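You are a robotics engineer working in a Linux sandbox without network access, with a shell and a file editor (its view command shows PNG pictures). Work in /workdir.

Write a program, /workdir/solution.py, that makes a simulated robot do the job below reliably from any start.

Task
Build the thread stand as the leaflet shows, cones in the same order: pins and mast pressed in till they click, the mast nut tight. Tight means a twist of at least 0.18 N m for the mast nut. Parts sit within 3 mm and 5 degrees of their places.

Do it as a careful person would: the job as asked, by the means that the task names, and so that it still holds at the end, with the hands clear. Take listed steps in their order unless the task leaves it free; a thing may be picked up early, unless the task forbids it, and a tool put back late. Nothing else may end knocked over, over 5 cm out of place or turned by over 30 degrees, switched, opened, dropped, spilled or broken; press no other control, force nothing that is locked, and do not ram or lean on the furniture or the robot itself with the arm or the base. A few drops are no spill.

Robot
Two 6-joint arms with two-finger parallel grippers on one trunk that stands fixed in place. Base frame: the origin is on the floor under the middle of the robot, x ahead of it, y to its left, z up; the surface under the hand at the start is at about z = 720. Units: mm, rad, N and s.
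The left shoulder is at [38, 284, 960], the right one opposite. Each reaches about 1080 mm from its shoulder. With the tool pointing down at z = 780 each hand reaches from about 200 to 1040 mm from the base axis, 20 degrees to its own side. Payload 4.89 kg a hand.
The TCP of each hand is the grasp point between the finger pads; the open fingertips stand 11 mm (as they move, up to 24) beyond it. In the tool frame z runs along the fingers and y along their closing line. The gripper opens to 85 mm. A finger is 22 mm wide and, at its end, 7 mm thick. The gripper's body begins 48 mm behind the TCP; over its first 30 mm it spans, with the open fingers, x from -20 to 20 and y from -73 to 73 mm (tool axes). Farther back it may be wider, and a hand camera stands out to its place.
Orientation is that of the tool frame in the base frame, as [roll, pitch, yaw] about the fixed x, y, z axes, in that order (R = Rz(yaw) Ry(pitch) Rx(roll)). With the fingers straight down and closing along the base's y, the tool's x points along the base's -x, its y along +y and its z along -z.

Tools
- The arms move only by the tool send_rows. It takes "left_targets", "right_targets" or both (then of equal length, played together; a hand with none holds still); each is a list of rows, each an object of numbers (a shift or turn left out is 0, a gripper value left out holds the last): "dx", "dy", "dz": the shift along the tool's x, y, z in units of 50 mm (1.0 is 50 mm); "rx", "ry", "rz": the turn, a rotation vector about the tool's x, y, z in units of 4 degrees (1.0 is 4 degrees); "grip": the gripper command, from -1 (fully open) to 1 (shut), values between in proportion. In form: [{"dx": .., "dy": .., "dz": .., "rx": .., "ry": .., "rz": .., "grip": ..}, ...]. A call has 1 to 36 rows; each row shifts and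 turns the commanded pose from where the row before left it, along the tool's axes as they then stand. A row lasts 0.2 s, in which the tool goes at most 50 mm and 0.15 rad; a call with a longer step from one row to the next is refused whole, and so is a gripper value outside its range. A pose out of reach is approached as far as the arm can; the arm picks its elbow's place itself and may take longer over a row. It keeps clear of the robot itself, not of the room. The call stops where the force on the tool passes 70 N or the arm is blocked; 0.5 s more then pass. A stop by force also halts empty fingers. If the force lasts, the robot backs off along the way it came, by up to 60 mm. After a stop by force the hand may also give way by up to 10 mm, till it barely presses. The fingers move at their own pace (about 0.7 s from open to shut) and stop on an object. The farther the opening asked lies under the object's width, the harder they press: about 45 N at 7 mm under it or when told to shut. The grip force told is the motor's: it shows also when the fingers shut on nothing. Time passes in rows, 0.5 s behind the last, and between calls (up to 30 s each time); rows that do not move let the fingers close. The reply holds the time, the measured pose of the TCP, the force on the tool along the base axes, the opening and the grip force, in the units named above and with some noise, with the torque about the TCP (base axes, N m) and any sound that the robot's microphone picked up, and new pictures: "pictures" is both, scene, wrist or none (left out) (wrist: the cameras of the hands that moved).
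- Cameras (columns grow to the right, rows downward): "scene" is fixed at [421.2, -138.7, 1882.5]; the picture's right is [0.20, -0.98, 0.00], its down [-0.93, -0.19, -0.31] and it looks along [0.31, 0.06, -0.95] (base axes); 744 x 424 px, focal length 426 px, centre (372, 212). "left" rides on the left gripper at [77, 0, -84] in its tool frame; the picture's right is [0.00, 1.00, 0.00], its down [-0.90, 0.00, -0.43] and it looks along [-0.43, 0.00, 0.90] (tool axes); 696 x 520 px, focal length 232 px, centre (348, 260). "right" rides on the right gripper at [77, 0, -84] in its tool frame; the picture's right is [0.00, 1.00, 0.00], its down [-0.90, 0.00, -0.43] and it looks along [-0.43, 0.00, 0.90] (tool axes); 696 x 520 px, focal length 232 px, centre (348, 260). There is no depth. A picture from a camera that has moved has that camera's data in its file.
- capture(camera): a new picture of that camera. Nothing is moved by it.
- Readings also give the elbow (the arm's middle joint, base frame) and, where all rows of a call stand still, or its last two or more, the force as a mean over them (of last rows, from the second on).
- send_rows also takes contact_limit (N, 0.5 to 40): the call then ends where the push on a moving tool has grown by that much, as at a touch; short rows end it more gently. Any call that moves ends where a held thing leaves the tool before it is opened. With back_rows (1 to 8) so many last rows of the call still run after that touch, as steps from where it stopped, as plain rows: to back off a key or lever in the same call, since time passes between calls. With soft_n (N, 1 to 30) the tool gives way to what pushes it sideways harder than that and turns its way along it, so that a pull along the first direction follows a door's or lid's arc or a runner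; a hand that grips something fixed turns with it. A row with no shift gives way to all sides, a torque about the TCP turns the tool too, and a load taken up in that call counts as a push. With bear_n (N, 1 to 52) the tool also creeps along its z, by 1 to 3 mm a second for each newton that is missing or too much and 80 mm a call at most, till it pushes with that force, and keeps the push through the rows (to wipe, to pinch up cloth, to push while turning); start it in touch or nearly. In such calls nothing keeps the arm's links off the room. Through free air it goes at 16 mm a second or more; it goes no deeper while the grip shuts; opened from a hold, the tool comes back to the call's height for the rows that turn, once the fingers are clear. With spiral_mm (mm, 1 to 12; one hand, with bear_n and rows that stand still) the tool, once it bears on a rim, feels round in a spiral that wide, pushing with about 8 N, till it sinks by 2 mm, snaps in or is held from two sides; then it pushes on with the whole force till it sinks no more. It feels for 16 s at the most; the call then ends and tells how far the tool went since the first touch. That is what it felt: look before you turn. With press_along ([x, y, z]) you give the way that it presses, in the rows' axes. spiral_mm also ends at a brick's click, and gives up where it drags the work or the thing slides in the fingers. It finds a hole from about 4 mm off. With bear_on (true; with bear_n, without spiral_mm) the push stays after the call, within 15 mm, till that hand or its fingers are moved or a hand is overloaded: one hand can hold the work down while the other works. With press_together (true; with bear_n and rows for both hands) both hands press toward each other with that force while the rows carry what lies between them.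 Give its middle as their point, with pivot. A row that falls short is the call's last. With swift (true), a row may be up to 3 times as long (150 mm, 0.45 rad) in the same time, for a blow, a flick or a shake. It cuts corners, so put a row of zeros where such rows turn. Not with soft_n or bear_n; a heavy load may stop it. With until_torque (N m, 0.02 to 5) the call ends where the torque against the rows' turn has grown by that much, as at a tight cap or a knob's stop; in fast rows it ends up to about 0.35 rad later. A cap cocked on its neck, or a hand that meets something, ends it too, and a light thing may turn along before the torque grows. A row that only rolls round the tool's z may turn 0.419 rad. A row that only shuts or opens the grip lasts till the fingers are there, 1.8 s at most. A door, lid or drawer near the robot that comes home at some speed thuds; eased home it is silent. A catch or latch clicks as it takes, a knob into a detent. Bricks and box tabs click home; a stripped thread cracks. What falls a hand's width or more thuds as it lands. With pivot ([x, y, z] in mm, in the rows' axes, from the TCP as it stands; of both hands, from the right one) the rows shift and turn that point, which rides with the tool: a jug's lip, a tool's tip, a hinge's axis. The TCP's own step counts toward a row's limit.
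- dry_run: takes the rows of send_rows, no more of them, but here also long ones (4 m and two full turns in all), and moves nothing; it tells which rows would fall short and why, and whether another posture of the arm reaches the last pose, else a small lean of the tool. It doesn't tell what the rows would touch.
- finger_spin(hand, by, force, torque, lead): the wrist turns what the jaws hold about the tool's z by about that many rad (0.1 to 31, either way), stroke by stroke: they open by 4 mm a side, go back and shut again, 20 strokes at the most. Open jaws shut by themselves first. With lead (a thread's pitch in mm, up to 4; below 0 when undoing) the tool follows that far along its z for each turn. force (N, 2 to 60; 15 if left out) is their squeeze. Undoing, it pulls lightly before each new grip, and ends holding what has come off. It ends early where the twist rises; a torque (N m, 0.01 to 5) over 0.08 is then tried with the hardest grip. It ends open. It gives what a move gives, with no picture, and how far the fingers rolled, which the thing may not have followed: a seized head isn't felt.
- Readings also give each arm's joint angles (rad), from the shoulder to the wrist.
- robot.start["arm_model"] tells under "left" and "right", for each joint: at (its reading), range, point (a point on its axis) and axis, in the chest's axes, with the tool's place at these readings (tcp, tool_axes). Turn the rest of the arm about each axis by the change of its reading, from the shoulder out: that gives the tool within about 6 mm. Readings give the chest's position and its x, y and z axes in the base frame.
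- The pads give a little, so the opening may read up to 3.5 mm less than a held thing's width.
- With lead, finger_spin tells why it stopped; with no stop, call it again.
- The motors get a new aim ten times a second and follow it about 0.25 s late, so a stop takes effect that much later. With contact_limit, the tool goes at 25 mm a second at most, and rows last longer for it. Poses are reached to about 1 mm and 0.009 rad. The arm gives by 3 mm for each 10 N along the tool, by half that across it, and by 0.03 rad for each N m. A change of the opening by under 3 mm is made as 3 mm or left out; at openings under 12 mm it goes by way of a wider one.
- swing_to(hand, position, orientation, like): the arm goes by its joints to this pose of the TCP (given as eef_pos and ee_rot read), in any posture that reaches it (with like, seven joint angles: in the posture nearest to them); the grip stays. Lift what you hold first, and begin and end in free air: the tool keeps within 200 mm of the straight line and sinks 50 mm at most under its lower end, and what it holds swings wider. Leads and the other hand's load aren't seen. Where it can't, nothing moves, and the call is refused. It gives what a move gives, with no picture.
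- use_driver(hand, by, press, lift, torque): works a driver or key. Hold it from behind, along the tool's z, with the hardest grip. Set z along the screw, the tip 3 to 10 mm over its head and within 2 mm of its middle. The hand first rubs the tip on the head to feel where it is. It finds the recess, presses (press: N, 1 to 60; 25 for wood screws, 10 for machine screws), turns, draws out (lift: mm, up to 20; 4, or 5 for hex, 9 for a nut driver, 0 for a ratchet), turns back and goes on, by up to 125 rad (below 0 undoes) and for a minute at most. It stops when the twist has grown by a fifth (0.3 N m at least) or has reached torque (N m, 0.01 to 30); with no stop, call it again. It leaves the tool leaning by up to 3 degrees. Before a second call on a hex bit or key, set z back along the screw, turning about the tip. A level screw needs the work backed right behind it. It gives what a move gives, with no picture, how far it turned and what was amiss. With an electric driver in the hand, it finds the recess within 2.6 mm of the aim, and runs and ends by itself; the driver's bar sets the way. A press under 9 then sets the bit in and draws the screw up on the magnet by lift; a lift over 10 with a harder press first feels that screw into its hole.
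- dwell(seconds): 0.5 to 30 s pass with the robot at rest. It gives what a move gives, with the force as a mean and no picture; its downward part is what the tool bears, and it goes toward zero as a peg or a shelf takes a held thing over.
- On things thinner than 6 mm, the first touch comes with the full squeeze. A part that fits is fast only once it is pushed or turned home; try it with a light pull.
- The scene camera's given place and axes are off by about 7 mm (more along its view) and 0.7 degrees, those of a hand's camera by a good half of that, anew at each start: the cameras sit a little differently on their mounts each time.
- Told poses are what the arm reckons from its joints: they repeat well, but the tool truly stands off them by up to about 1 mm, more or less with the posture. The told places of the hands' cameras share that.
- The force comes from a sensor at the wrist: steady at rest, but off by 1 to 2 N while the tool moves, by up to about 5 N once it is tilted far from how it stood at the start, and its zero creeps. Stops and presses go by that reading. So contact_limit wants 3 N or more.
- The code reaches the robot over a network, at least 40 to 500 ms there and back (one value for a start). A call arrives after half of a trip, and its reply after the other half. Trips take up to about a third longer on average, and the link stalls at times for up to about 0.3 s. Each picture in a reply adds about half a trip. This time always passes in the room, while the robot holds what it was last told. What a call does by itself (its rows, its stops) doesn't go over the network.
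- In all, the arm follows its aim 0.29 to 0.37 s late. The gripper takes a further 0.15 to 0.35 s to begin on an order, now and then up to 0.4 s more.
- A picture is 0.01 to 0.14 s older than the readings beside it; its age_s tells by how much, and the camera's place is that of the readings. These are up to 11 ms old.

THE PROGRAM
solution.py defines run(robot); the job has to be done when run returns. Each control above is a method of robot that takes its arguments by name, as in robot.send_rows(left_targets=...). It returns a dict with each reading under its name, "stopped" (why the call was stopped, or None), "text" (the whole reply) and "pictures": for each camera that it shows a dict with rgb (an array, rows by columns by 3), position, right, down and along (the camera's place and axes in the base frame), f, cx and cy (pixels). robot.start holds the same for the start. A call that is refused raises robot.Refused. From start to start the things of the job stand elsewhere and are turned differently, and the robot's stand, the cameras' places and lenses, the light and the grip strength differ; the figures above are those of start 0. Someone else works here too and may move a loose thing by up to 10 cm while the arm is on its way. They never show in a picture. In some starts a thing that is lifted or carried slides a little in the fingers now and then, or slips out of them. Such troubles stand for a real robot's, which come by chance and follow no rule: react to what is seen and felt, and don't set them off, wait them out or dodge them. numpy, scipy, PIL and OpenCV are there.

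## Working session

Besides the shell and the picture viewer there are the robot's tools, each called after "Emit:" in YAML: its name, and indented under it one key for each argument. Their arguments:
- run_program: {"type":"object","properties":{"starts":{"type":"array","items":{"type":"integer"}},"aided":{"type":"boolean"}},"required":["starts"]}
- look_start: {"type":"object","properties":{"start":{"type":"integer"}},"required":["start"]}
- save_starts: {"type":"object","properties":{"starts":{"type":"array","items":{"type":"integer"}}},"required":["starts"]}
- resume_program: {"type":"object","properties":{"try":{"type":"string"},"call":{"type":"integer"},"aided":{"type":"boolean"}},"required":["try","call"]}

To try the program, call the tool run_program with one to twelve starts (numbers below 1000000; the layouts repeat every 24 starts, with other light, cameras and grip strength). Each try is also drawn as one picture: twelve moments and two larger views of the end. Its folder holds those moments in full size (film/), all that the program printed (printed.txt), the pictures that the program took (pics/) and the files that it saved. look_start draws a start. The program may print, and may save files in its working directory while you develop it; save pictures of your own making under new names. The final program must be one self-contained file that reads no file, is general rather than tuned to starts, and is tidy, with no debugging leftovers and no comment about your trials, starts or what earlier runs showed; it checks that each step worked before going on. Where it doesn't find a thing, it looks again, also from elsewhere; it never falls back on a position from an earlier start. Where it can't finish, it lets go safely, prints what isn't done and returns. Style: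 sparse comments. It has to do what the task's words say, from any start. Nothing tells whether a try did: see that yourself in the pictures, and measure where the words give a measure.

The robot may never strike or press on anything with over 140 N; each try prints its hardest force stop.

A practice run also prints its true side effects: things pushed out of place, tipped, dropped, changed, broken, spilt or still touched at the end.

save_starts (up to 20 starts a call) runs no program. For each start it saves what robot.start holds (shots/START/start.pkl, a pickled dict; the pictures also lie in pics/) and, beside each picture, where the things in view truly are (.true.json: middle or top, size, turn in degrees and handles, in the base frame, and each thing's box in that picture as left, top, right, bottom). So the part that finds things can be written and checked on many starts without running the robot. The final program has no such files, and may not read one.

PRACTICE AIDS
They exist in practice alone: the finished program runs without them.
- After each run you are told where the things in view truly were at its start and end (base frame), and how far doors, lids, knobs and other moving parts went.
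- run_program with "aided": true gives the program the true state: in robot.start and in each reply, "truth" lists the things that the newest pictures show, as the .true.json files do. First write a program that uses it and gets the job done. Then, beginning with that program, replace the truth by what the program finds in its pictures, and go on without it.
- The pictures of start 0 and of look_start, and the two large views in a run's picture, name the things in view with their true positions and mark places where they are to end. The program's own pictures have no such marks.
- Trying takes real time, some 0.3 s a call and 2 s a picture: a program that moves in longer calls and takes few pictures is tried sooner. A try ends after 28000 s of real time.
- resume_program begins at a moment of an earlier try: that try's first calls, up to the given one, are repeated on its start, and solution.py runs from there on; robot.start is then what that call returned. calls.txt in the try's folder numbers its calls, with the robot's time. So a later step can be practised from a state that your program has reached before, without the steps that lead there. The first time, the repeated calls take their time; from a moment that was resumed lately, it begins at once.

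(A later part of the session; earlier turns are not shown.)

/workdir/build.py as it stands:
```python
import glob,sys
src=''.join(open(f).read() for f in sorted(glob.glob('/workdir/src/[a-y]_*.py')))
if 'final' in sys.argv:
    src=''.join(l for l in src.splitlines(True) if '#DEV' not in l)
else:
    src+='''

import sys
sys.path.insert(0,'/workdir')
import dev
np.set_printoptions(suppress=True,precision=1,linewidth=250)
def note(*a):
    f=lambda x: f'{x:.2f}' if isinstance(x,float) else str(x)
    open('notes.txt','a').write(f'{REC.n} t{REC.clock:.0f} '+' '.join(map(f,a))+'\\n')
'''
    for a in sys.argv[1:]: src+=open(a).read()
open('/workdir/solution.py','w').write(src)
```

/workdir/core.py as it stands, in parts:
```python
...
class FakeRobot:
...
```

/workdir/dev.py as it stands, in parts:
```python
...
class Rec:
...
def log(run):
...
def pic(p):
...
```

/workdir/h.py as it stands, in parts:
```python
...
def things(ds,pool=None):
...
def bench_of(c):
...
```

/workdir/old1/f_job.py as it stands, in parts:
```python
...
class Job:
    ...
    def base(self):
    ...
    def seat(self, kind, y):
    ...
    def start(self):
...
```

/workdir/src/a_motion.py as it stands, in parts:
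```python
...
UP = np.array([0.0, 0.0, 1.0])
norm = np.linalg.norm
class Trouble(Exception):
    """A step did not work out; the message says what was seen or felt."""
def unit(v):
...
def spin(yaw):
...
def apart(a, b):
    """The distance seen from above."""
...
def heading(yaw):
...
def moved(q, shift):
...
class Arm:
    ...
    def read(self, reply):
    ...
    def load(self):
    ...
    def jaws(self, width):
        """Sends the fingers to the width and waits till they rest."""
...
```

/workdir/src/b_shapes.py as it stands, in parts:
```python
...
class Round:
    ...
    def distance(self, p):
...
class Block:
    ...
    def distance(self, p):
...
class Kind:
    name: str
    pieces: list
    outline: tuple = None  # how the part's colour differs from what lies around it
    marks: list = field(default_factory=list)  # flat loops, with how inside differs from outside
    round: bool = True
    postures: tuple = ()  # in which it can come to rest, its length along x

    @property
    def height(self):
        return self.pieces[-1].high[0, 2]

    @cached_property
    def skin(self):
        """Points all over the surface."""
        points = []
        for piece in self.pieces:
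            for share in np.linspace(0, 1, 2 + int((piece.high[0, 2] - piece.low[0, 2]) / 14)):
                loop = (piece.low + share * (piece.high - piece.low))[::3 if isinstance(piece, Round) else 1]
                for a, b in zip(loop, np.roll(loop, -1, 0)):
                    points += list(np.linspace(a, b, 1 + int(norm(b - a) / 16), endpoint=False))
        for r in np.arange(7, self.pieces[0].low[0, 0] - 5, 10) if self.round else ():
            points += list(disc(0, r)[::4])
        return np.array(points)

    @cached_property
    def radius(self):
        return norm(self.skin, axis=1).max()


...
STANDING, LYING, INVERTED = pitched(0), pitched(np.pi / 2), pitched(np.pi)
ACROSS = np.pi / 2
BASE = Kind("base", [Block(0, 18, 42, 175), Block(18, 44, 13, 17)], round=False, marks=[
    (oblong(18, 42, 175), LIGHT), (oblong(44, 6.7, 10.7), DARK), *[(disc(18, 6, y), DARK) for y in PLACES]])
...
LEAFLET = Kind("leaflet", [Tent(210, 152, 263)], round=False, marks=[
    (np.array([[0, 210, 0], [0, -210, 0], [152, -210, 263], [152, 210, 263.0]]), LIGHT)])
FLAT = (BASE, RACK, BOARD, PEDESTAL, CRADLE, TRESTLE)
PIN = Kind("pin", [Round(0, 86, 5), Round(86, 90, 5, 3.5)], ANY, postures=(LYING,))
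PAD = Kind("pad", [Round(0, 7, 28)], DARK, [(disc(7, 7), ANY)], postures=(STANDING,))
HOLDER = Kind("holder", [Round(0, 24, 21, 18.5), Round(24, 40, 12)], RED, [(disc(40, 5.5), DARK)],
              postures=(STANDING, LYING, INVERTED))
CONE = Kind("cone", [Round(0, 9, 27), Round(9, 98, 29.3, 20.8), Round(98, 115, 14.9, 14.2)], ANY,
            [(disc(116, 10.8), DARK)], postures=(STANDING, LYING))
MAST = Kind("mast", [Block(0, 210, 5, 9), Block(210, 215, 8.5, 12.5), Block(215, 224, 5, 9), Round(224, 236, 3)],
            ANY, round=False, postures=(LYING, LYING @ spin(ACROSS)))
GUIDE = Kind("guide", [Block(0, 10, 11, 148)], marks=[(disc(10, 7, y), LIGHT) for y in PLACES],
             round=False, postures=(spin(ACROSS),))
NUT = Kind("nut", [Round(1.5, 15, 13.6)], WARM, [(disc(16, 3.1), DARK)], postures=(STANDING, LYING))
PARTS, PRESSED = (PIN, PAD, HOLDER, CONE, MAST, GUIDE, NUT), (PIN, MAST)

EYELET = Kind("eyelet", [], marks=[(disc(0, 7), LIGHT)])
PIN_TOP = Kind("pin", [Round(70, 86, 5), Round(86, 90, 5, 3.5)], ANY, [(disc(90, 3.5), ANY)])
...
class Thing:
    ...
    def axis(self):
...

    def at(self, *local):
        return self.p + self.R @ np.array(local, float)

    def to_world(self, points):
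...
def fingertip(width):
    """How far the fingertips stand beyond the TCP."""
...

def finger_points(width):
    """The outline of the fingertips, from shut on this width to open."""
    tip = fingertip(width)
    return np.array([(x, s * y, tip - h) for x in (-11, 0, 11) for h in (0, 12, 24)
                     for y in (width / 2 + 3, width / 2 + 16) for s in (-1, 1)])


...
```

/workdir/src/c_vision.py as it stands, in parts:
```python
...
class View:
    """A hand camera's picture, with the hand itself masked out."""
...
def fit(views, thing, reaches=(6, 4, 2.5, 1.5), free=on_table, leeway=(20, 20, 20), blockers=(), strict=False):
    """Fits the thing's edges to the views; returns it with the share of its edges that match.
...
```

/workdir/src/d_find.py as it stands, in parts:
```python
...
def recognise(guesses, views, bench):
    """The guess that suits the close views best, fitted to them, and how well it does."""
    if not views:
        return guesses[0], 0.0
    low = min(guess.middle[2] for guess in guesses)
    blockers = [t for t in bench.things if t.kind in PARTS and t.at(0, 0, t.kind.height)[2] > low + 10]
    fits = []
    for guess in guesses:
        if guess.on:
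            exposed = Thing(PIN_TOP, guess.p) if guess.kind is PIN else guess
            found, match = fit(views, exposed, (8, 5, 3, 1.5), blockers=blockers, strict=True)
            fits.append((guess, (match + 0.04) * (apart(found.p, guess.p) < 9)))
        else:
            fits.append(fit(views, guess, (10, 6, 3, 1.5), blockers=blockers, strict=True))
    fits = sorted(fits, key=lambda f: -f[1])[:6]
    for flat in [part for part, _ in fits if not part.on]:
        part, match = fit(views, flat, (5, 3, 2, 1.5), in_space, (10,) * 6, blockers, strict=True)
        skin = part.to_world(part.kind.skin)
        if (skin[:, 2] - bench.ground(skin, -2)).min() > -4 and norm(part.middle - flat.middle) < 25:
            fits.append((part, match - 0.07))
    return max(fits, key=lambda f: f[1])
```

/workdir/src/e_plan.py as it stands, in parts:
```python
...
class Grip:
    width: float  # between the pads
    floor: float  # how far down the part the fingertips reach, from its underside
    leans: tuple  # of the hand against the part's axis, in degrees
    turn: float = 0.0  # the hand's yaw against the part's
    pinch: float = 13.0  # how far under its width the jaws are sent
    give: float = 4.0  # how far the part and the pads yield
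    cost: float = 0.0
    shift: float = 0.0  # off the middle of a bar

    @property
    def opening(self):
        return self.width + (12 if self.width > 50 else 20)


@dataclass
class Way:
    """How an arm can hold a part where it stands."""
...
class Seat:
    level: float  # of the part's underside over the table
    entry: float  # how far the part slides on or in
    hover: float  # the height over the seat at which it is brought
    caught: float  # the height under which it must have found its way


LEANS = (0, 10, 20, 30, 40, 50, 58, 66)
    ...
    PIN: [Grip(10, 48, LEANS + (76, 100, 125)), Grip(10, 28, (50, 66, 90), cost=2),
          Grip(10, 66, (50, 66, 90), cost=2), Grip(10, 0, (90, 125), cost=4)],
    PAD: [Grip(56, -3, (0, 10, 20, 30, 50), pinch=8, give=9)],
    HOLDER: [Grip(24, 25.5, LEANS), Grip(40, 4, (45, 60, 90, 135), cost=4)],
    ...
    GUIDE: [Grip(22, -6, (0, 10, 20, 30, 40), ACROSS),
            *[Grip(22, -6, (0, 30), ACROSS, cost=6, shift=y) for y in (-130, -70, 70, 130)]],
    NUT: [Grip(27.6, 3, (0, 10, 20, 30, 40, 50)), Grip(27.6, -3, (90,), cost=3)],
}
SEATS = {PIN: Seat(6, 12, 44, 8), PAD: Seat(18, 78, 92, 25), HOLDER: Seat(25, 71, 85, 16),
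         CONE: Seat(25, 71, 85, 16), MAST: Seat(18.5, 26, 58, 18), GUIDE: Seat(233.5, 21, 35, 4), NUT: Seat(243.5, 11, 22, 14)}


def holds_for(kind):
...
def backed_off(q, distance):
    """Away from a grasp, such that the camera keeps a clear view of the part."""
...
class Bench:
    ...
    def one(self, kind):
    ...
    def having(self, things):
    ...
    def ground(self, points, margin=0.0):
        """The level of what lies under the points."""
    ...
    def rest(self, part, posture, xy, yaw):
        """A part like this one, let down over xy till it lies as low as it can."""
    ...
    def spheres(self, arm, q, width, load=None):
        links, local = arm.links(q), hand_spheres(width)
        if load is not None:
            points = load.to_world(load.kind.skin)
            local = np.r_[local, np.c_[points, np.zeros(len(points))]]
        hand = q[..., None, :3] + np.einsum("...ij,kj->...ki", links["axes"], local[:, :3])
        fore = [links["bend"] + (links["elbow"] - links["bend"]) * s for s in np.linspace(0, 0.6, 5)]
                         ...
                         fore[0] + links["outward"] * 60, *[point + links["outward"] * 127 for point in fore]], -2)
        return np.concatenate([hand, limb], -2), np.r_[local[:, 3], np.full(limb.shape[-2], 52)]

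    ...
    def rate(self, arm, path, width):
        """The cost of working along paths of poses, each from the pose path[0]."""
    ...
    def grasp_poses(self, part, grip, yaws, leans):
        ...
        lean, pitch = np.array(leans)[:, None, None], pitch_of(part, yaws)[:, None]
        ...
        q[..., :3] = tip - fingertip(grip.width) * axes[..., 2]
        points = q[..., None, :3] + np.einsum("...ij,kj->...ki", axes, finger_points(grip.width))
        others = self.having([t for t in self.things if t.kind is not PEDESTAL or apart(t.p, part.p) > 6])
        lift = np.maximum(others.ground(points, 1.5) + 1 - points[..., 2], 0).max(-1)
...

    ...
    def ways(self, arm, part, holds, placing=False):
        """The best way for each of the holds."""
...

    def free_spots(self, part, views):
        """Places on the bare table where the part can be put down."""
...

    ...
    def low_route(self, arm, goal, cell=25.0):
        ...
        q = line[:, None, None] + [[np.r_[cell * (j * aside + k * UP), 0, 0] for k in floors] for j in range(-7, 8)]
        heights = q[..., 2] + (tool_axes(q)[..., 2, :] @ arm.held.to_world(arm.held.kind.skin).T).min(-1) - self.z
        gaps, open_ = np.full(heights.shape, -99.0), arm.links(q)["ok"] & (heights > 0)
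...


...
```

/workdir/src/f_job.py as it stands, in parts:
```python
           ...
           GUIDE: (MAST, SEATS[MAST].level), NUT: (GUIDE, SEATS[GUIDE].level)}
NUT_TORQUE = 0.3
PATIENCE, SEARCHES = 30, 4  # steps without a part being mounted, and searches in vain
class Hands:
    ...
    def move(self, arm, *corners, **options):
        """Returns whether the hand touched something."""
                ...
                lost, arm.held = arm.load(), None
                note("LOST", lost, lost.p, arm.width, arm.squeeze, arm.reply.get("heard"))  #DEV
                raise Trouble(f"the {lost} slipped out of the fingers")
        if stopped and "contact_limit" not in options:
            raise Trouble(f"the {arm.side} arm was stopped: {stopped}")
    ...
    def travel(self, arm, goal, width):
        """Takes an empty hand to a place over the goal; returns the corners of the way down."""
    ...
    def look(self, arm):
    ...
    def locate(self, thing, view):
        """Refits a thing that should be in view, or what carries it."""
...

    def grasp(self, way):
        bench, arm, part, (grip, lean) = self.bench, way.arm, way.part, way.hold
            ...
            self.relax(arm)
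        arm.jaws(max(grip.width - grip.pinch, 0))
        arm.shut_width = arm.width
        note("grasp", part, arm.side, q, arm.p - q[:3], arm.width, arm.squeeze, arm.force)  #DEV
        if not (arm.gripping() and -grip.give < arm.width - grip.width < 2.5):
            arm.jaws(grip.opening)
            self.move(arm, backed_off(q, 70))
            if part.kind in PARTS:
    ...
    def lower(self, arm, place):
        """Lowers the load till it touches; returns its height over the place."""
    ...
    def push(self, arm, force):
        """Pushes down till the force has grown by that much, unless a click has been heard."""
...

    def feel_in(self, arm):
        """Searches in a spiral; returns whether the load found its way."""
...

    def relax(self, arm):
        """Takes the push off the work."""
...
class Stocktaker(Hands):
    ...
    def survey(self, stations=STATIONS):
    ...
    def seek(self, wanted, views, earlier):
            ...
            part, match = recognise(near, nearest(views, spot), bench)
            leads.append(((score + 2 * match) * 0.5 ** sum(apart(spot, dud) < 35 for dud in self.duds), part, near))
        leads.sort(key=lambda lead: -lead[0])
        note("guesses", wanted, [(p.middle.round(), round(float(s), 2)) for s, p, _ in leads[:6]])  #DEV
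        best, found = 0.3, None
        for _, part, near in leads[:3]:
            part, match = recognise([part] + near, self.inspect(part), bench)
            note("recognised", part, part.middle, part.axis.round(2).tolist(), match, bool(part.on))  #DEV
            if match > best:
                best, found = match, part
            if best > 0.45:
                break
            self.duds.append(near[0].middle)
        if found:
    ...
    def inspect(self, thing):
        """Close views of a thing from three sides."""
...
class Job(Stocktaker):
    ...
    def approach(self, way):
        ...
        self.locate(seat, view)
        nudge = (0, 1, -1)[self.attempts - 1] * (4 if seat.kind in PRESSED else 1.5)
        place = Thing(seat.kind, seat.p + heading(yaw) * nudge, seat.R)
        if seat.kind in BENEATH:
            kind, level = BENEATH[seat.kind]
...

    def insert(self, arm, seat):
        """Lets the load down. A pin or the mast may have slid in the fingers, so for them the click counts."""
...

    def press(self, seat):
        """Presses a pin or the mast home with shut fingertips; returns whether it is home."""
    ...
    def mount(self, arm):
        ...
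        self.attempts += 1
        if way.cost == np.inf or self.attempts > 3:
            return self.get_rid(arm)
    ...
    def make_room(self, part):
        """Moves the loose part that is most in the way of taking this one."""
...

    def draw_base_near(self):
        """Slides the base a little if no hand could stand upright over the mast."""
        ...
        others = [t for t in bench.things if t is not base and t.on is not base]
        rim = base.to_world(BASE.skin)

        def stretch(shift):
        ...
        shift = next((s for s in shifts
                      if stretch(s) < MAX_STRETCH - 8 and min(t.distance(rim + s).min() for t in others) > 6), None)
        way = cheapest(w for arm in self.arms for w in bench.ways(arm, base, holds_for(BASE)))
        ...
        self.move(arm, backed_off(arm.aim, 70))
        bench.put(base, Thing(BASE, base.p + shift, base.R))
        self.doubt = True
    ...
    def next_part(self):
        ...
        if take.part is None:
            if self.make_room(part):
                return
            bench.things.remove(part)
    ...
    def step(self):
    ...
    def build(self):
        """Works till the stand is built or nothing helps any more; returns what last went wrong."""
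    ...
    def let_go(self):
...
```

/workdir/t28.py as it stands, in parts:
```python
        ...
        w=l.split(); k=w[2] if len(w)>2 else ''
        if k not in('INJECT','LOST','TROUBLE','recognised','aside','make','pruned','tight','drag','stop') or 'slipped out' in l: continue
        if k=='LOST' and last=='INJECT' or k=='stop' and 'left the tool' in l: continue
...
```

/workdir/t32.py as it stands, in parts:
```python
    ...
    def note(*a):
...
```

```bash
cd /workdir && python t34.py '01[79]*'; python t34.py '020*'; tail -1 rp2.log
```

```text
020_start117 339 ['the left forearm leant on something, up to 46 N'] q [945.8   92.2  759.9   -0.2    0.64] bend [726.22 137.43 895.19] out [0.21 0.98 0.  ] link [ 0.79 -0.17  0.59]
     [('spool pin', [746.0, 105.0, 816.0], 861.0, 146), ('spool pin', [747.0, 104.0, 789.0], 834.0, 151), ('spool pin', [748.0, 25.0, 815.0], 860.0, 170), ('white thread cone', [787.0, 246.0, 778.0], 836.0, 339), ('spool pin', [747.0, 105.0, 771.0], 816.0, 339), ('spool pin', [747.0, 25.0, 771.0], 816.0, 339)]
020_start117 340 ['the left forearm leant on something, up to 47 N'] q [944.9   91.9  758.4   -0.2    0.63] bend [726.37 136.83 895.48] out [0.21 0.98 0.  ] link [ 0.79 -0.17  0.59]
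     [('spool pin', [746.0, 105.0, 816.0], 861.0, 146), ('spool pin', [747.0, 104.0, 789.0], 834.0, 151), ('spool pin', [748.0, 25.0, 815.0], 860.0, 170), ('white thread cone', [788.0, 246.0, 778.0], 836.0, 340), ('spool pin', [747.0, 105.0, 771.0], 816.0, 340), ('spool pin', [747.0, 25.0, 771.0], 816.0, 340)]
020_start117 341 ['the left forearm leant on something, up to 43 N'] q [944.8   91.8  758.3   -0.2    0.63] bend [726.28 136.75 895.38] out [0.21 0.98 0.  ] link [ 0.79 -0.17  0.59]
     [('spool pin', [746.0, 105.0, 816.0], 861.0, 146), ('spool pin', [747.0, 104.0, 789.0], 834.0, 151), ('spool pin', [748.0, 25.0, 815.0], 860.0, 170), ('white thread cone', [788.0, 246.0, 778.0], 836.0, 341), ('spool pin', [747.0, 105.0, 771.0], 816.0, 341), ('spool pin', [747.0, 25.0, 771.0], 816.0, 341)]
019_start95 25 cases
```

```bash
cd /workdir && python - <<'E'
import re
def sub(f,a,b,n=1):
    s=open(f).read(); assert s.count(a)>=1,(f,a); open(f,'w').write(s.replace(a,b) if n==0 else s.replace(a,b,n))
B,D,P,J=['src/'+n for n in ('b_shapes.py','d_find.py','e_plan.py','f_job.py')]
# shapes
sub(B,'''def finger_points(width):
    """The outline of the fingertips, from shut on this width to open."""
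    tip = fingertip(width)
    return np.array([(x, s * y, tip - h) for x in (-11, 0, 11) for h in (0, 12, 24)
                     for y in (width / 2 + 3, width / 2 + 16) for s in (-1, 1)])
''','''def finger_points(width, opening):
    """The outline of the fingertips, from shut on this width to open."""
    tip = fingertip(width)
    return np.array([(x, s * y, tip - h) for x in (-11, 0, 11) for h, back in ((0, 7), (6, 12), (15, 12), (24, 12))
                     for y in (width / 2 + 3, opening / 2 + back) for s in (-1, 1)])
''')
sub(B,'''EYELET = Kind(''','''FINGERTIPS = Kind("fingertips", [Block(0, 8, 1, 1)], round=False)
EYELET = Kind(''')
sub(B,'''    def at(self, *local):''','''    @property
    def skin(self):
        return self.to_world(self.kind.skin)

    @property
    def lengthwise(self):
        """The yaw along which it is longest."""
        x, y = np.linalg.svd(self.skin[:, :2] - self.skin[:, :2].mean(0), full_matrices=False)[2][0]
        return np.arctan2(y, x)

    def shifted(self, shift):
        return Thing(self.kind, self.p + shift, self.R, self.colour)

    def at(self, *local):''')
# recognition
sub(D,'''    fits = sorted(fits, key=lambda f: -f[1])[:6]
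''','''    best = max(fits, key=lambda f: f[1])[0]
    length = 0 if best.on else np.ptp(best.skin @ heading(best.lengthwise))
    for slide in np.arange(12, 0.45 * length * (length > 80), 12):
        fits += [fit(views, best.shifted(s * slide * heading(best.lengthwise)), (10, 6, 3, 1.5), blockers=blockers,
                     strict=True) for s in (-1, 1)]
    fits = sorted(fits, key=lambda f: -f[1])[:6]
''')
sub(D,'''        skin = part.to_world(part.kind.skin)
        if (skin[:, 2] - bench.ground(skin, -2)).min()''','''        if (part.skin[:, 2] - bench.ground(part.skin, -2)).min()''')
# planning
sub(P,'''    shift: float = 0.0  # off the middle of a bar

    @property
    def opening(self):
        return self.width + (12 if self.width > 50 else 20)
''','''    shift: float = 0.0  # off the middle of a bar
    play: float = 20.0  # how much wider than the part the jaws open

    @property
    def opening(self):
        return self.width + self.play
''')
sub(P,'''    caught: float  # the height under which it must have found its way
''','''    caught: float  # the height under which it must have found its way
    step: float  # between tries round the aim
''')
sub(P,'''          Grip(10, 66, (50, 66, 90), cost=2), Grip(10, 0, (90, 125), cost=4)],
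    PAD: [Grip(56, -3, (0, 10, 20, 30, 50), pinch=8, give=9)],''','''          Grip(10, 66, (50, 66, 90), cost=2), Grip(10, 0, (90, 125), cost=4),
          *[Grip(10, floor, (50, 90), cost=7, play=10) for floor in (0, 28, 48, 66)]],
    PAD: [Grip(56, -3, (0, 10, 20, 30, 50), pinch=8, give=9, play=12)],''')
sub(P,'''            *[Grip(22, -6, (0, 30), ACROSS, cost=6, shift=y) for y in (-130, -70, 70, 130)]],
    NUT: [Grip(27.6, 3, (0, 10, 20, 30, 40, 50)), Grip(27.6, -3, (90,), cost=3)],
}
SEATS = {PIN: Seat(6, 12, 44, 8), PAD: Seat(18, 78, 92, 25), HOLDER: Seat(25, 71, 85, 16),
         CONE: Seat(25, 71, 85, 16), MAST: Seat(18.5, 26, 58, 18), GUIDE: Seat(233.5, 21, 35, 4), NUT: Seat(243.5, 11, 22, 14)}
''','''            *[Grip(22, -6, (0, 30, 55), ACROSS, cost=6, shift=y, play=12) for y in (-130, -70, 70, 130)]],
    NUT: [Grip(27.6, 3, (0, 10, 20, 30, 40, 50)), Grip(27.6, -3, (90,), cost=3)],
    FINGERTIPS: [Grip(0, 1.5, (0, 20, 35, 50), play=0)],
}
SEATS = {PIN: Seat(6, 12, 44, 8, 3), PAD: Seat(18, 78, 92, 25, 3), HOLDER: Seat(25, 71, 85, 16, 2.2),
         CONE: Seat(25, 71, 85, 16, 3.5), MAST: Seat(18.5, 26, 58, 18, 2.5), GUIDE: Seat(233.5, 21, 35, 4, 1.3),
         NUT: Seat(243.5, 11, 22, 14, 1.5)}
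''')
sub(P,'''np.r_[local[:, 3], np.full(limb.shape[-2], 52)]''','''np.r_[local[:, 3], 52, 52, 56, [62] * len(fore)]''')
sub(P,'''            points = load.to_world(load.kind.skin)
            local = np.r_[local, np.c_[points, np.zeros(len(points))]]''','''            local = np.r_[local, np.c_[load.skin, np.zeros(len(load.skin))]]''')
sub(P,'''        points = q[..., None, :3] + np.einsum("...ij,kj->...ki", axes, finger_points(grip.width))
''','''        outline = np.einsum("...ij,kj->...ki", axes, finger_points(grip.width, grip.opening))
        points = np.concatenate([backed_off(q, far)[..., None, :3] + outline for far in (0, 15, 30)], -2)
''')
sub(P,'''arm.held.to_world(arm.held.kind.skin).T''','''arm.held.skin.T''')
sub(P,'''    def free_spots(self''','''    def shoves(self, arm, part):
        """Ways to push a part clear of what hems it in, with shut fingertips, each with its stroke."""
        around, skin = self.having([t for t in self.things if t is not part]), part.skin

        def room(shift):
            return min(self.wall - (skin + shift)[:, 0].max(), *[t.distance(skin + shift + UP).min() for t in around.things])

        def worth(stroke):
            free = min(room(stroke * share) for share in (0.25, 0.5, 0.75, 1)) > min(room(0), 0) - 1
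            return min(room(stroke), 30) / 3 - stroke[0] / 60 - norm(stroke) / 60 if free else -np.inf

        for face in part.lengthwise + ACROSS * np.arange(4):
            stroke = max((far * heading(face + swerve) for far in (45, 120) for swerve in (-0.5, 0, 0.5)), key=worth)
            back = skin[skin @ heading(face) < (skin @ heading(face)).min() + 1.5]
            for offset in range(-10, 11, 2) if worth(stroke) > -np.inf else ():
                p = np.r_[back[:, :2].mean(0), back[:, 2].min()] + spin(face) @ [-20, offset, 0]
                tips = Thing(FINGERTIPS, p, spin(face + ACROSS))
                for way in self.ways(arm, tips, holds_for(FINGERTIPS)):
                    if way.cost < np.inf:
                        path = np.stack([moved(way.q, stroke * share) for share in (0.5, 1)])
                        cost = way.cost + around.rate(arm, path[:, None], 0)[0] + abs(offset) / 5 - worth(stroke)
                        yield Way(cost, arm, part, q=way.q), stroke

    def free_spots(self''')
# job
sub(J,'''                note("LOST", lost, lost.p, arm.width, arm.squeeze, arm.reply.get("heard"))  #DEV
''','''                note("LOST", lost, lost.p, arm.width, arm.squeeze, arm.reply.get("heard"))  #DEV
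                arm.jaws(arm.hold[0].width + 12)
''')
s=open(J).read()
a=s.index('    def grasp(self, way):'); b=s.index('        arm.jaws(max(grip.width - grip.pinch, 0))')
s=s[:a]+'''    def reach_for(self, way, width):
        """Takes the fingers down to the way's pose, as corrected by two looks at the part."""
        arm, part, before = way.arm, way.part, copy.copy(way.part)
        self.bench.failed.append(way.q)
        down = self.travel(arm, backed_off(way.q, 70), width)
        self.locate(part, self.look(arm))
        self.move(arm, *down)
        self.locate(part, self.look(arm))
        turn = part.R @ before.R.T
        q = np.r_[part.p + turn @ (way.q[:3] - before.p), way.q[3] + np.arctan2(turn[1, 0], turn[0, 0]), way.q[4]]
        self.move(arm, backed_off(q, 55))
        arm.idle_force = arm.force
        touched = self.move(arm, q, contact_limit=6)
        note("reach", part, arm.side, q, arm.p - q[:3], touched, arm.force)  #DEV
        if norm(arm.p - q[:3]) > 4:
            self.move(arm, backed_off(q, 70))
            raise Trouble(f"the hand met something on its way to the {part}")
        if touched:
            self.relax(arm)

    def grasp(self, way):
        bench, arm, part, grip = self.bench, way.arm, way.part, way.hold[0]
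        self.reach_for(way, grip.opening)
'''+s[b:]
s=s.replace('''note("grasp", part, arm.side, q, arm.p - q[:3], arm.width, arm.squeeze, arm.force)''','''note("grasp", part, arm.width, arm.squeeze, arm.force)''')
s=s.replace('''            arm.jaws(grip.opening)
            self.move(arm, backed_off(q, 70))''','''            arm.jaws(grip.opening)
            self.move(arm, backed_off(arm.aim, 70))''')
a=s.index('    def feel_in(self, arm):'); b=s.index('    def relax(self, arm):'); s=s[:a]+s[b:]
s=s.replace('''        nudge = (0, 1, -1)[self.attempts - 1] * (4 if seat.kind in PRESSED else 1.5)
        place = Thing(seat.kind, seat.p + heading(yaw) * nudge, seat.R)
''','''        place = copy.copy(seat)
''')
a=s.index('    def insert(self, arm, seat):'); b=s.index('    def press(self, seat):')
s=s[:a]+'''    def peck(self, arm, seat):
        """One try at the seat; returns how high over it the load stops."""
        height = self.lower(arm, seat)
        if seat.kind in PRESSED:
            self.push(arm, 20 if height < SEATS[seat.kind].caught else 14)
        return arm.load().p[2] - seat.p[2]

    def insert(self, arm, seat):
        """Lets the load down, trying round the aim till it clicks or sinks in. It may have slid in the fingers."""
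        fitting, aim, tries = SEATS[seat.kind], arm.aim.copy(), []
        for ahead, aside in PECKS:
            q = moved(aim, spin(aim[3]) @ [ahead, aside, 0] * fitting.step)
            if tries:
                self.move(arm, moved(arm.aim, UP * (aim[2] - arm.aim[2])), q)
            tries.append((self.peck(arm, seat), q))
            if arm.clicked or seat.kind is not PIN and tries[-1][0] < fitting.caught:
                return
            aim[2] = max(aim[2], arm.p[2] + 4 + fitting.entry * (seat.kind in PRESSED))
            low, q = min(tries, key=lambda t: t[0])
            if max(height for height, _ in tries) - low > 0.7 * fitting.entry:
                if low < tries[-1][0]:
                    self.move(arm, moved(arm.aim, UP * (aim[2] - arm.aim[2])), np.r_[q[:2], aim[2:]])
                if self.peck(arm, seat) < low + 3:
                    return
        self.move(arm, moved(arm.aim, UP * (aim[2] - arm.aim[2] + 10)))
        raise Trouble(f"the {seat} stuck {tries[-1][0]:.0f} mm over its place")

'''+s[b:]
s=s.replace('''NUT_TORQUE = 0.3''','''PECKS = ((0, 0), (1, 0), (-1, 0), (0, 1), (0, -1), (2, 0), (-2, 0), (1, 1), (-1, -1), (1, -1), (-1, 1), (3, 0), (-3, 0))
NUT_TORQUE = 0.3''')
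s=s.replace('self.attempts > 3','self.attempts > 2')
s=s.replace('''    def draw_base_near(self):''','''    def shove(self, part):
        """Pushes a part that no grip can get at out into the open."""
        shoves = [shove for arm in self.arms for shove in self.bench.shoves(arm, part)]
        way, stroke = min(shoves, key=lambda shove: shove[0].cost, default=(Way(np.inf), None))
        note("shove", part, way.cost, way.arm and way.arm.side, way.q, stroke)  #DEV
        if way.cost == np.inf:
            return False
        arm = way.arm
        self.reach_for(way, 0)
        self.bench.things.remove(part)
        self.doubt = True
        self.move(arm, moved(arm.aim, stroke), contact_limit=8)
        clear = moved(arm.aim, -4 * unit(stroke))
        self.move(arm, clear, moved(clear, 70 * UP))
        return True

    def draw_base_near(self):''')
s=s.replace('''            if self.make_room(part):
                return''','''            if self.make_room(part) or self.shove(part):
                return''')
s=s.replace('''        rim = base.to_world(BASE.skin)
''','').replace('t.distance(rim + s)','t.distance(base.skin + s)').replace('Thing(BASE, base.p + shift, base.R)','base.shifted(shift)')
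s=s.replace('''0.5 ** sum(apart(spot, dud)''','''0.65 ** sum(apart(spot, dud)''')
s=s.replace('''        best, found = 0.3, None
        for _, part, near in leads[:3]:
            part, match = recognise([part] + near, self.inspect(part), bench)
            note("recognised", part, part.middle, part.axis.round(2).tolist(), match, bool(part.on))  #DEV
            if match > best:
                best, found = match, part
            if best > 0.45:
                break
''','''        best, found = 0.55, None
        for score, part, near in leads[:3]:
            part, match = recognise([part] + near, self.inspect(part), bench)
            note("recognised", part, part.middle, part.axis.round(2).tolist(), match, score, bool(part.on))  #DEV
            if match > 0.22 and match + score / 4 > best:
                best, found = match + score / 4, part
            if best > 0.75:
                break
''')
open(J,'w').write(s)
E
grep -n "to_world(part.kind.skin\|kind.skin" src/*.py | cut -c1-150; cat t8.py
```

```text
src/b_shapes.py:159:        return self.to_world(self.kind.skin)
src/d_find.py:131:        half_x, half_y, half_z = np.ptp(part.kind.skin @ posture.T, axis=0) / 2
src/e_plan.py:157:        points = np.einsum("sij,nj->sni", turns, part.kind.skin - half) + np.r_[xy, 0]
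src/e_plan.py:286:            half_x, half_y, _ = np.ptp(part.kind.skin @ posture.T, axis=0) / 2
src/f_job.py:336:        height = max(150, 0.7 * np.ptp(thing.kind.skin, axis=0).max())
from core import *
import sys
from multiprocessing import Pool
W=pickle.load(open('worlds.pkl','rb'))
start=dev.log(11)[0][2]
def job(i):
    w=W[i]; j=Job(FakeRobot(start)); b=j.bench; T=lambda k,n:[Thing(k,p.copy(),R,c) for p,R,c in w[n]]
    b.z=w['base'][0][0][2]; b.put(j.base,T(BASE,'base')[0])
    b.things=[j.base]+T(RACK,'rack')+T(LEAFLET,'leaflet')+T(GUIDE,'guide')+T(PAD,'pad')[:4]+T(HOLDER,'holder')[:4]+T(NUT,'nut')[:1]
    leaf=b.one(LEAFLET); b.wall=1115; g=b.one(GUIDE)
    b.things+=[c for c in T(CONE,'cone') if leaf.distance(c.p)>20][:4]+pad_board(b.all(PAD),b.z)
    b.things+=[Thing(CRADLE,g.at(0,0,-18),g.R)]+[Thing(TRESTLE,g.at(0,y,-18),g.R) for y in (-82,82)]
    r=b.one(RACK); b.things+=j.rack_places(PIN,r)+j.rack_places(MAST,r)
    arms,V,_=calibrated(24+i); j.views=V['left'][:4]+V['right'][:4]; j.stock=[1]
    return j
def sim(i):
    j=job(i); b=j.bench; out=[]; t0=time.time(); gaps=[]
    def at(arm,q): arm.q=q.copy(); arm.aim=q.copy(); arm.p=q[:3].copy(); arm.R=tool_axes(q)
    def route(arm,goal,w):
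        if arm.held:
            t=time.time(); c,gap=b.low_route(arm,goal); h=[arm.held.carried(q[:3],tool_axes(q)).to_world(arm.held.kind.skin)[:,2].min()-b.z for q in c]
            out.append(f'(n{len(c)} h{np.median(h):.0f}-{max(h):.0f} g{gap:.0f} {time.time()-t:.0f}s)')
        else: a,d,gap=b.route(arm,goal,w)
        gaps.append(gap); at(arm,goal)
        if gap<5: out.append(f'GAP{gap:.0f}')
    def pick(way):
        arm=way.arm; 
        for o in j.arms:
            if o is not arm and o.aim[2]<1050: route(o,j.station(o,HOME),o.width)
        arm.width=way.hold[0].opening; route(arm,backed_off(way.q,70),arm.width); at(arm,way.q); arm.width=way.hold[0].width
        arm.held,arm.hold=as_held(way.part,way.hold[0],arm),way.hold; b.things.remove(way.part); at(arm,moved(way.q,UP*b.rise(way.part))); j.c=way.cost
    def put(way,h):
        arm=way.arm; route(arm,holding(arm,way.part,way.q[3],h),arm.width); q=holding(arm,way.part,way.q[3],0); arm.held=None; arm.width+=12; at(arm,withdrawn(q,b.way_out(way.part)))
    def put_down(way): put(way,20); b.things.append(way.part); out.append(f'[{way.part.kind.name}>{way.part.p[:2].round()} {j.c+way.cost:.0f}]')
    def mount(arm):
        way=cheapest(w for s in b.seats if str(s)==str(arm.held) for w in b.ways(arm,s,[arm.hold],True))
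        put(way,SEATS[way.part.kind].hover); b.fill(way.part); out.append(f'{way.part.kind.name[:2]}{arm.side[0]}{np.degrees(way.q[4]):.0f}/{j.c+way.cost:.0f}')
    j.pick,j.put_down,j.mount=pick,put_down,mount
    j.grasp=lambda way:out.append('DRAG'); j.move=lambda *a,**k:None; j.review=lambda:None
    for a in j.arms: a.table=720; a.jaws=lambda w:None; at(a,j.station(a,HOME))
    for m in j.missing(): b.seats.remove(m); out.append(f'no {m}')
    try:
        for n in range(60):
            if b.seats: j.step()
    except Trouble as t: out.append(str(t))
    return f'{i:2d} '+' '.join(out)+f' {time.time()-t0:.0f}s gap{min(gaps):.0f}'
if __name__=='__main__':
    ids=[int(a) for a in sys.argv[1:]] or range(24)
    with Pool(2) as p:
        for l in p.imap(sim,ids): print(l,flush=True)
```

```bash
cd /workdir && OMP_NUM_THREADS=1 timeout 575 python t8.py > t8.log 2>&1; python - <<'E'
import re
for l in open('/workdir/t8.log'):
    l=re.sub(r'\(n\d+ h\S+ g(\d+|inf) \d+s\) ',lambda m:'' if m.group(1)=='inf' or int(m.group(1))>8 else f'g{m.group(1)} ',l)
    l=re.sub(r'\w{3}-?\d+/[0-8] ','',l); print(l.strip()[:220])
E
```

```text
0 31s gap16
1 33s gap17
2 [nut>[566.  40.] 0] 44s gap10
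3 34s gap13
4 29s gap19
5 30s gap16
6 31s gap17
7 29s gap15
8 28s gap17
9 [nut>[477. -90.] 0] 39s gap15
10 31s gap15
11 30s gap17
12 29s gap10
13 26s gap15
14 32s gap16
15 30s gap5
16 no yellow cone 27s gap19
17 33s gap15
18 [nut>[497.  10.] 0] 47s gap9
19 37s gap19
20 [nut>[575.   0.] 1] 49s gap6
21 38s gap15
22 38s gap17
23 DRAG [guide>[ 631. -130.] 5] 37s gap15
```

```bash
cd /workdir && cat > x_resume.py <<'E'
import json, pickle, glob
CFG=json.load(open('/workdir/resume.json'))
class Done(Exception): pass
def run(robot):
    global REC; robot=REC=dev.Rec(robot)
    d=f"/workdir/runs/{CFG['run']}"; c=pickle.load(open(f"/workdir/cases/{CFG['run']}.pkl",'rb'))[CFG['case']]; L=dev.log(d)
    cal=pickle.load(open(d+'/cal.pkl','rb')); pickle.dump(cal,open('cal.pkl','wb'))
    job=Job(robot); b=job.bench; K={k.name:k for k in FLAT+PARTS+(LEAFLET,)}
    def things(ds,pool=None):
        out=[Thing(K[x['kind']],x['p'].copy(),x['R'].copy(),x['colour'],None,x['mounted']) for x in ds]
        for t,x in zip(out,ds):
            if x['on']: t.on=next(o for o in (pool or out) if o.kind.name==x['on'])
        return out
    b.z,b.wall=c['z'],c['wall']; b.things=things(c['things']); b.seats=things(c['seats'],b.things); job.base=b.one(BASE); job.stock=things(c['stock'])
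    for a in job.arms: a.camera_fix,a.table,a.table_colour=cal[a.side]
    def view(i):
        side=L[i][1]['camera']; a=[a for a in job.arms if a.side==side][0]; now=a.reply
        a.read(next(L[k][2] for k in range(i-1,0,-1) if L[k][0]!='capture')); v=View(dev.pic(L[i][2]['pictures'][side]),a); a.read(now); return v
    job.views=[view(i) for i in c['earlier']]; first=[[view(i) for i in c['views']]]; survey=job.survey
    job.survey=lambda *a: first.pop() if first else survey(*a)
    job.doubt=True; job.prepared_for=b.seats[0].kind; stop=len(b.seats)-CFG.get('parts',1); step=job.step; t0=robot.start['clock']
    def stepped():
        if len(b.seats)<=stop or REC.clock>t0+CFG.get('limit',700): raise Done
        step()
    job.step=stepped
    try: print(job.build())
    except Done: print('stopped',len(b.seats)-stop)
    job.let_go()
E
sed -i "s/'drag','stop')/'drag','stop','shove')/" t28.py
echo '{"run":"020_start102","case":6,"parts":1}' > resume.json; python build.py x_resume.py; python - <<'E'
from h import *
c=pickle.load(open('cases/020_start102.pkl','rb'))[6]; b=bench_of(c); L=dev.log('runs/020_start102'); j=Job(FakeRobot(L[0][2]))
part=b.rest(Thing(PIN,np.zeros(3)),LYING,np.array([b.one(BASE).p[0]+47,77]),np.pi/2); b.things.append(part); print(c['n'],part.middle,c['adopted'],b.one(BASE).p)
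t=time.time(); S=sorted([s for a in j.arms for s in b.shoves(a,part)],key=lambda s:s[0].cost); print(time.time()-t,len(S))
for w,s in S[:5]: print(w.cost,w.arm.side,w.q,s)
E
head -c 600 runs/020_start102/calls.txt; sed -n 668,671p runs/020_start102/calls.txt | cut -c1-150
```

```text
669 [793.17  77.   725.59] {'kind': 'pin', 'p': array([802.9 , 121.5 , 725.59]), 'R': array([[-0.  ,  1.  , -0.02],
       [-0.  , -0.02, -1.  ],
       [-1.  ,  0.  ,  0.  ]]), 'colour': '', 'mounted': False, 'on': None} [746.17 -30.14 720.59]
1.1747386455535889 31
0.5475186424660841 left [801.17 142.   747.77  -0.     0.  ] [  57.53 -105.31    0.  ]
1.3843442299224709 left [803.17 142.   747.77  -0.     0.  ] [  57.53 -105.31    0.  ]
1.4399885797281424 left [803.17  12.   746.27   0.     0.  ] [21.57 39.49  0.  ]
1.5036535824646862 left [801.17  12.   746.27  -0.     0.  ] [21.57 39.49  0.  ]
1.6410044667576997 right [801.17  12.   746.27   0.     0.  ] [21.57 39.49  0.  ]
1 2.7 s send_rows
2 4.5 s send_rows
3 5.6 s send_rows
4 5.7 s capture
5 8.2 s send_rows
6 9.2 s send_rows
7 9.3 s capture
8 11.4 s send_rows
9 12.4 s send_rows
10 12.5 s capture
11 14.8 s send_rows
12 15.8 s send_rows
13 15.9 s capture
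14 21.0 s send_rows
15 22.0 s send_rows
16 22.2 s capture
17 24.7 s send_rows
18 25.7 s send_rows
19 25.8 s capture
20 32.9 s send_rows
21 33.9 s send_rows
22 35.3 s send_rows
23 35.4 s capture
24 37.1 s send_rows
25 37.2 s capture
26 40.5 s send_rows
27 40.5 s capture
28 43.3 s send_rows
29 43.4 s capture
30 50.6 s send_rows
31 50.7 s capture
32 53.6 s send_row668 1214.5 s send_rows
669 1214.6 s capture
670 1227.2 s send_rows
671 1231.3 s send_rows
```

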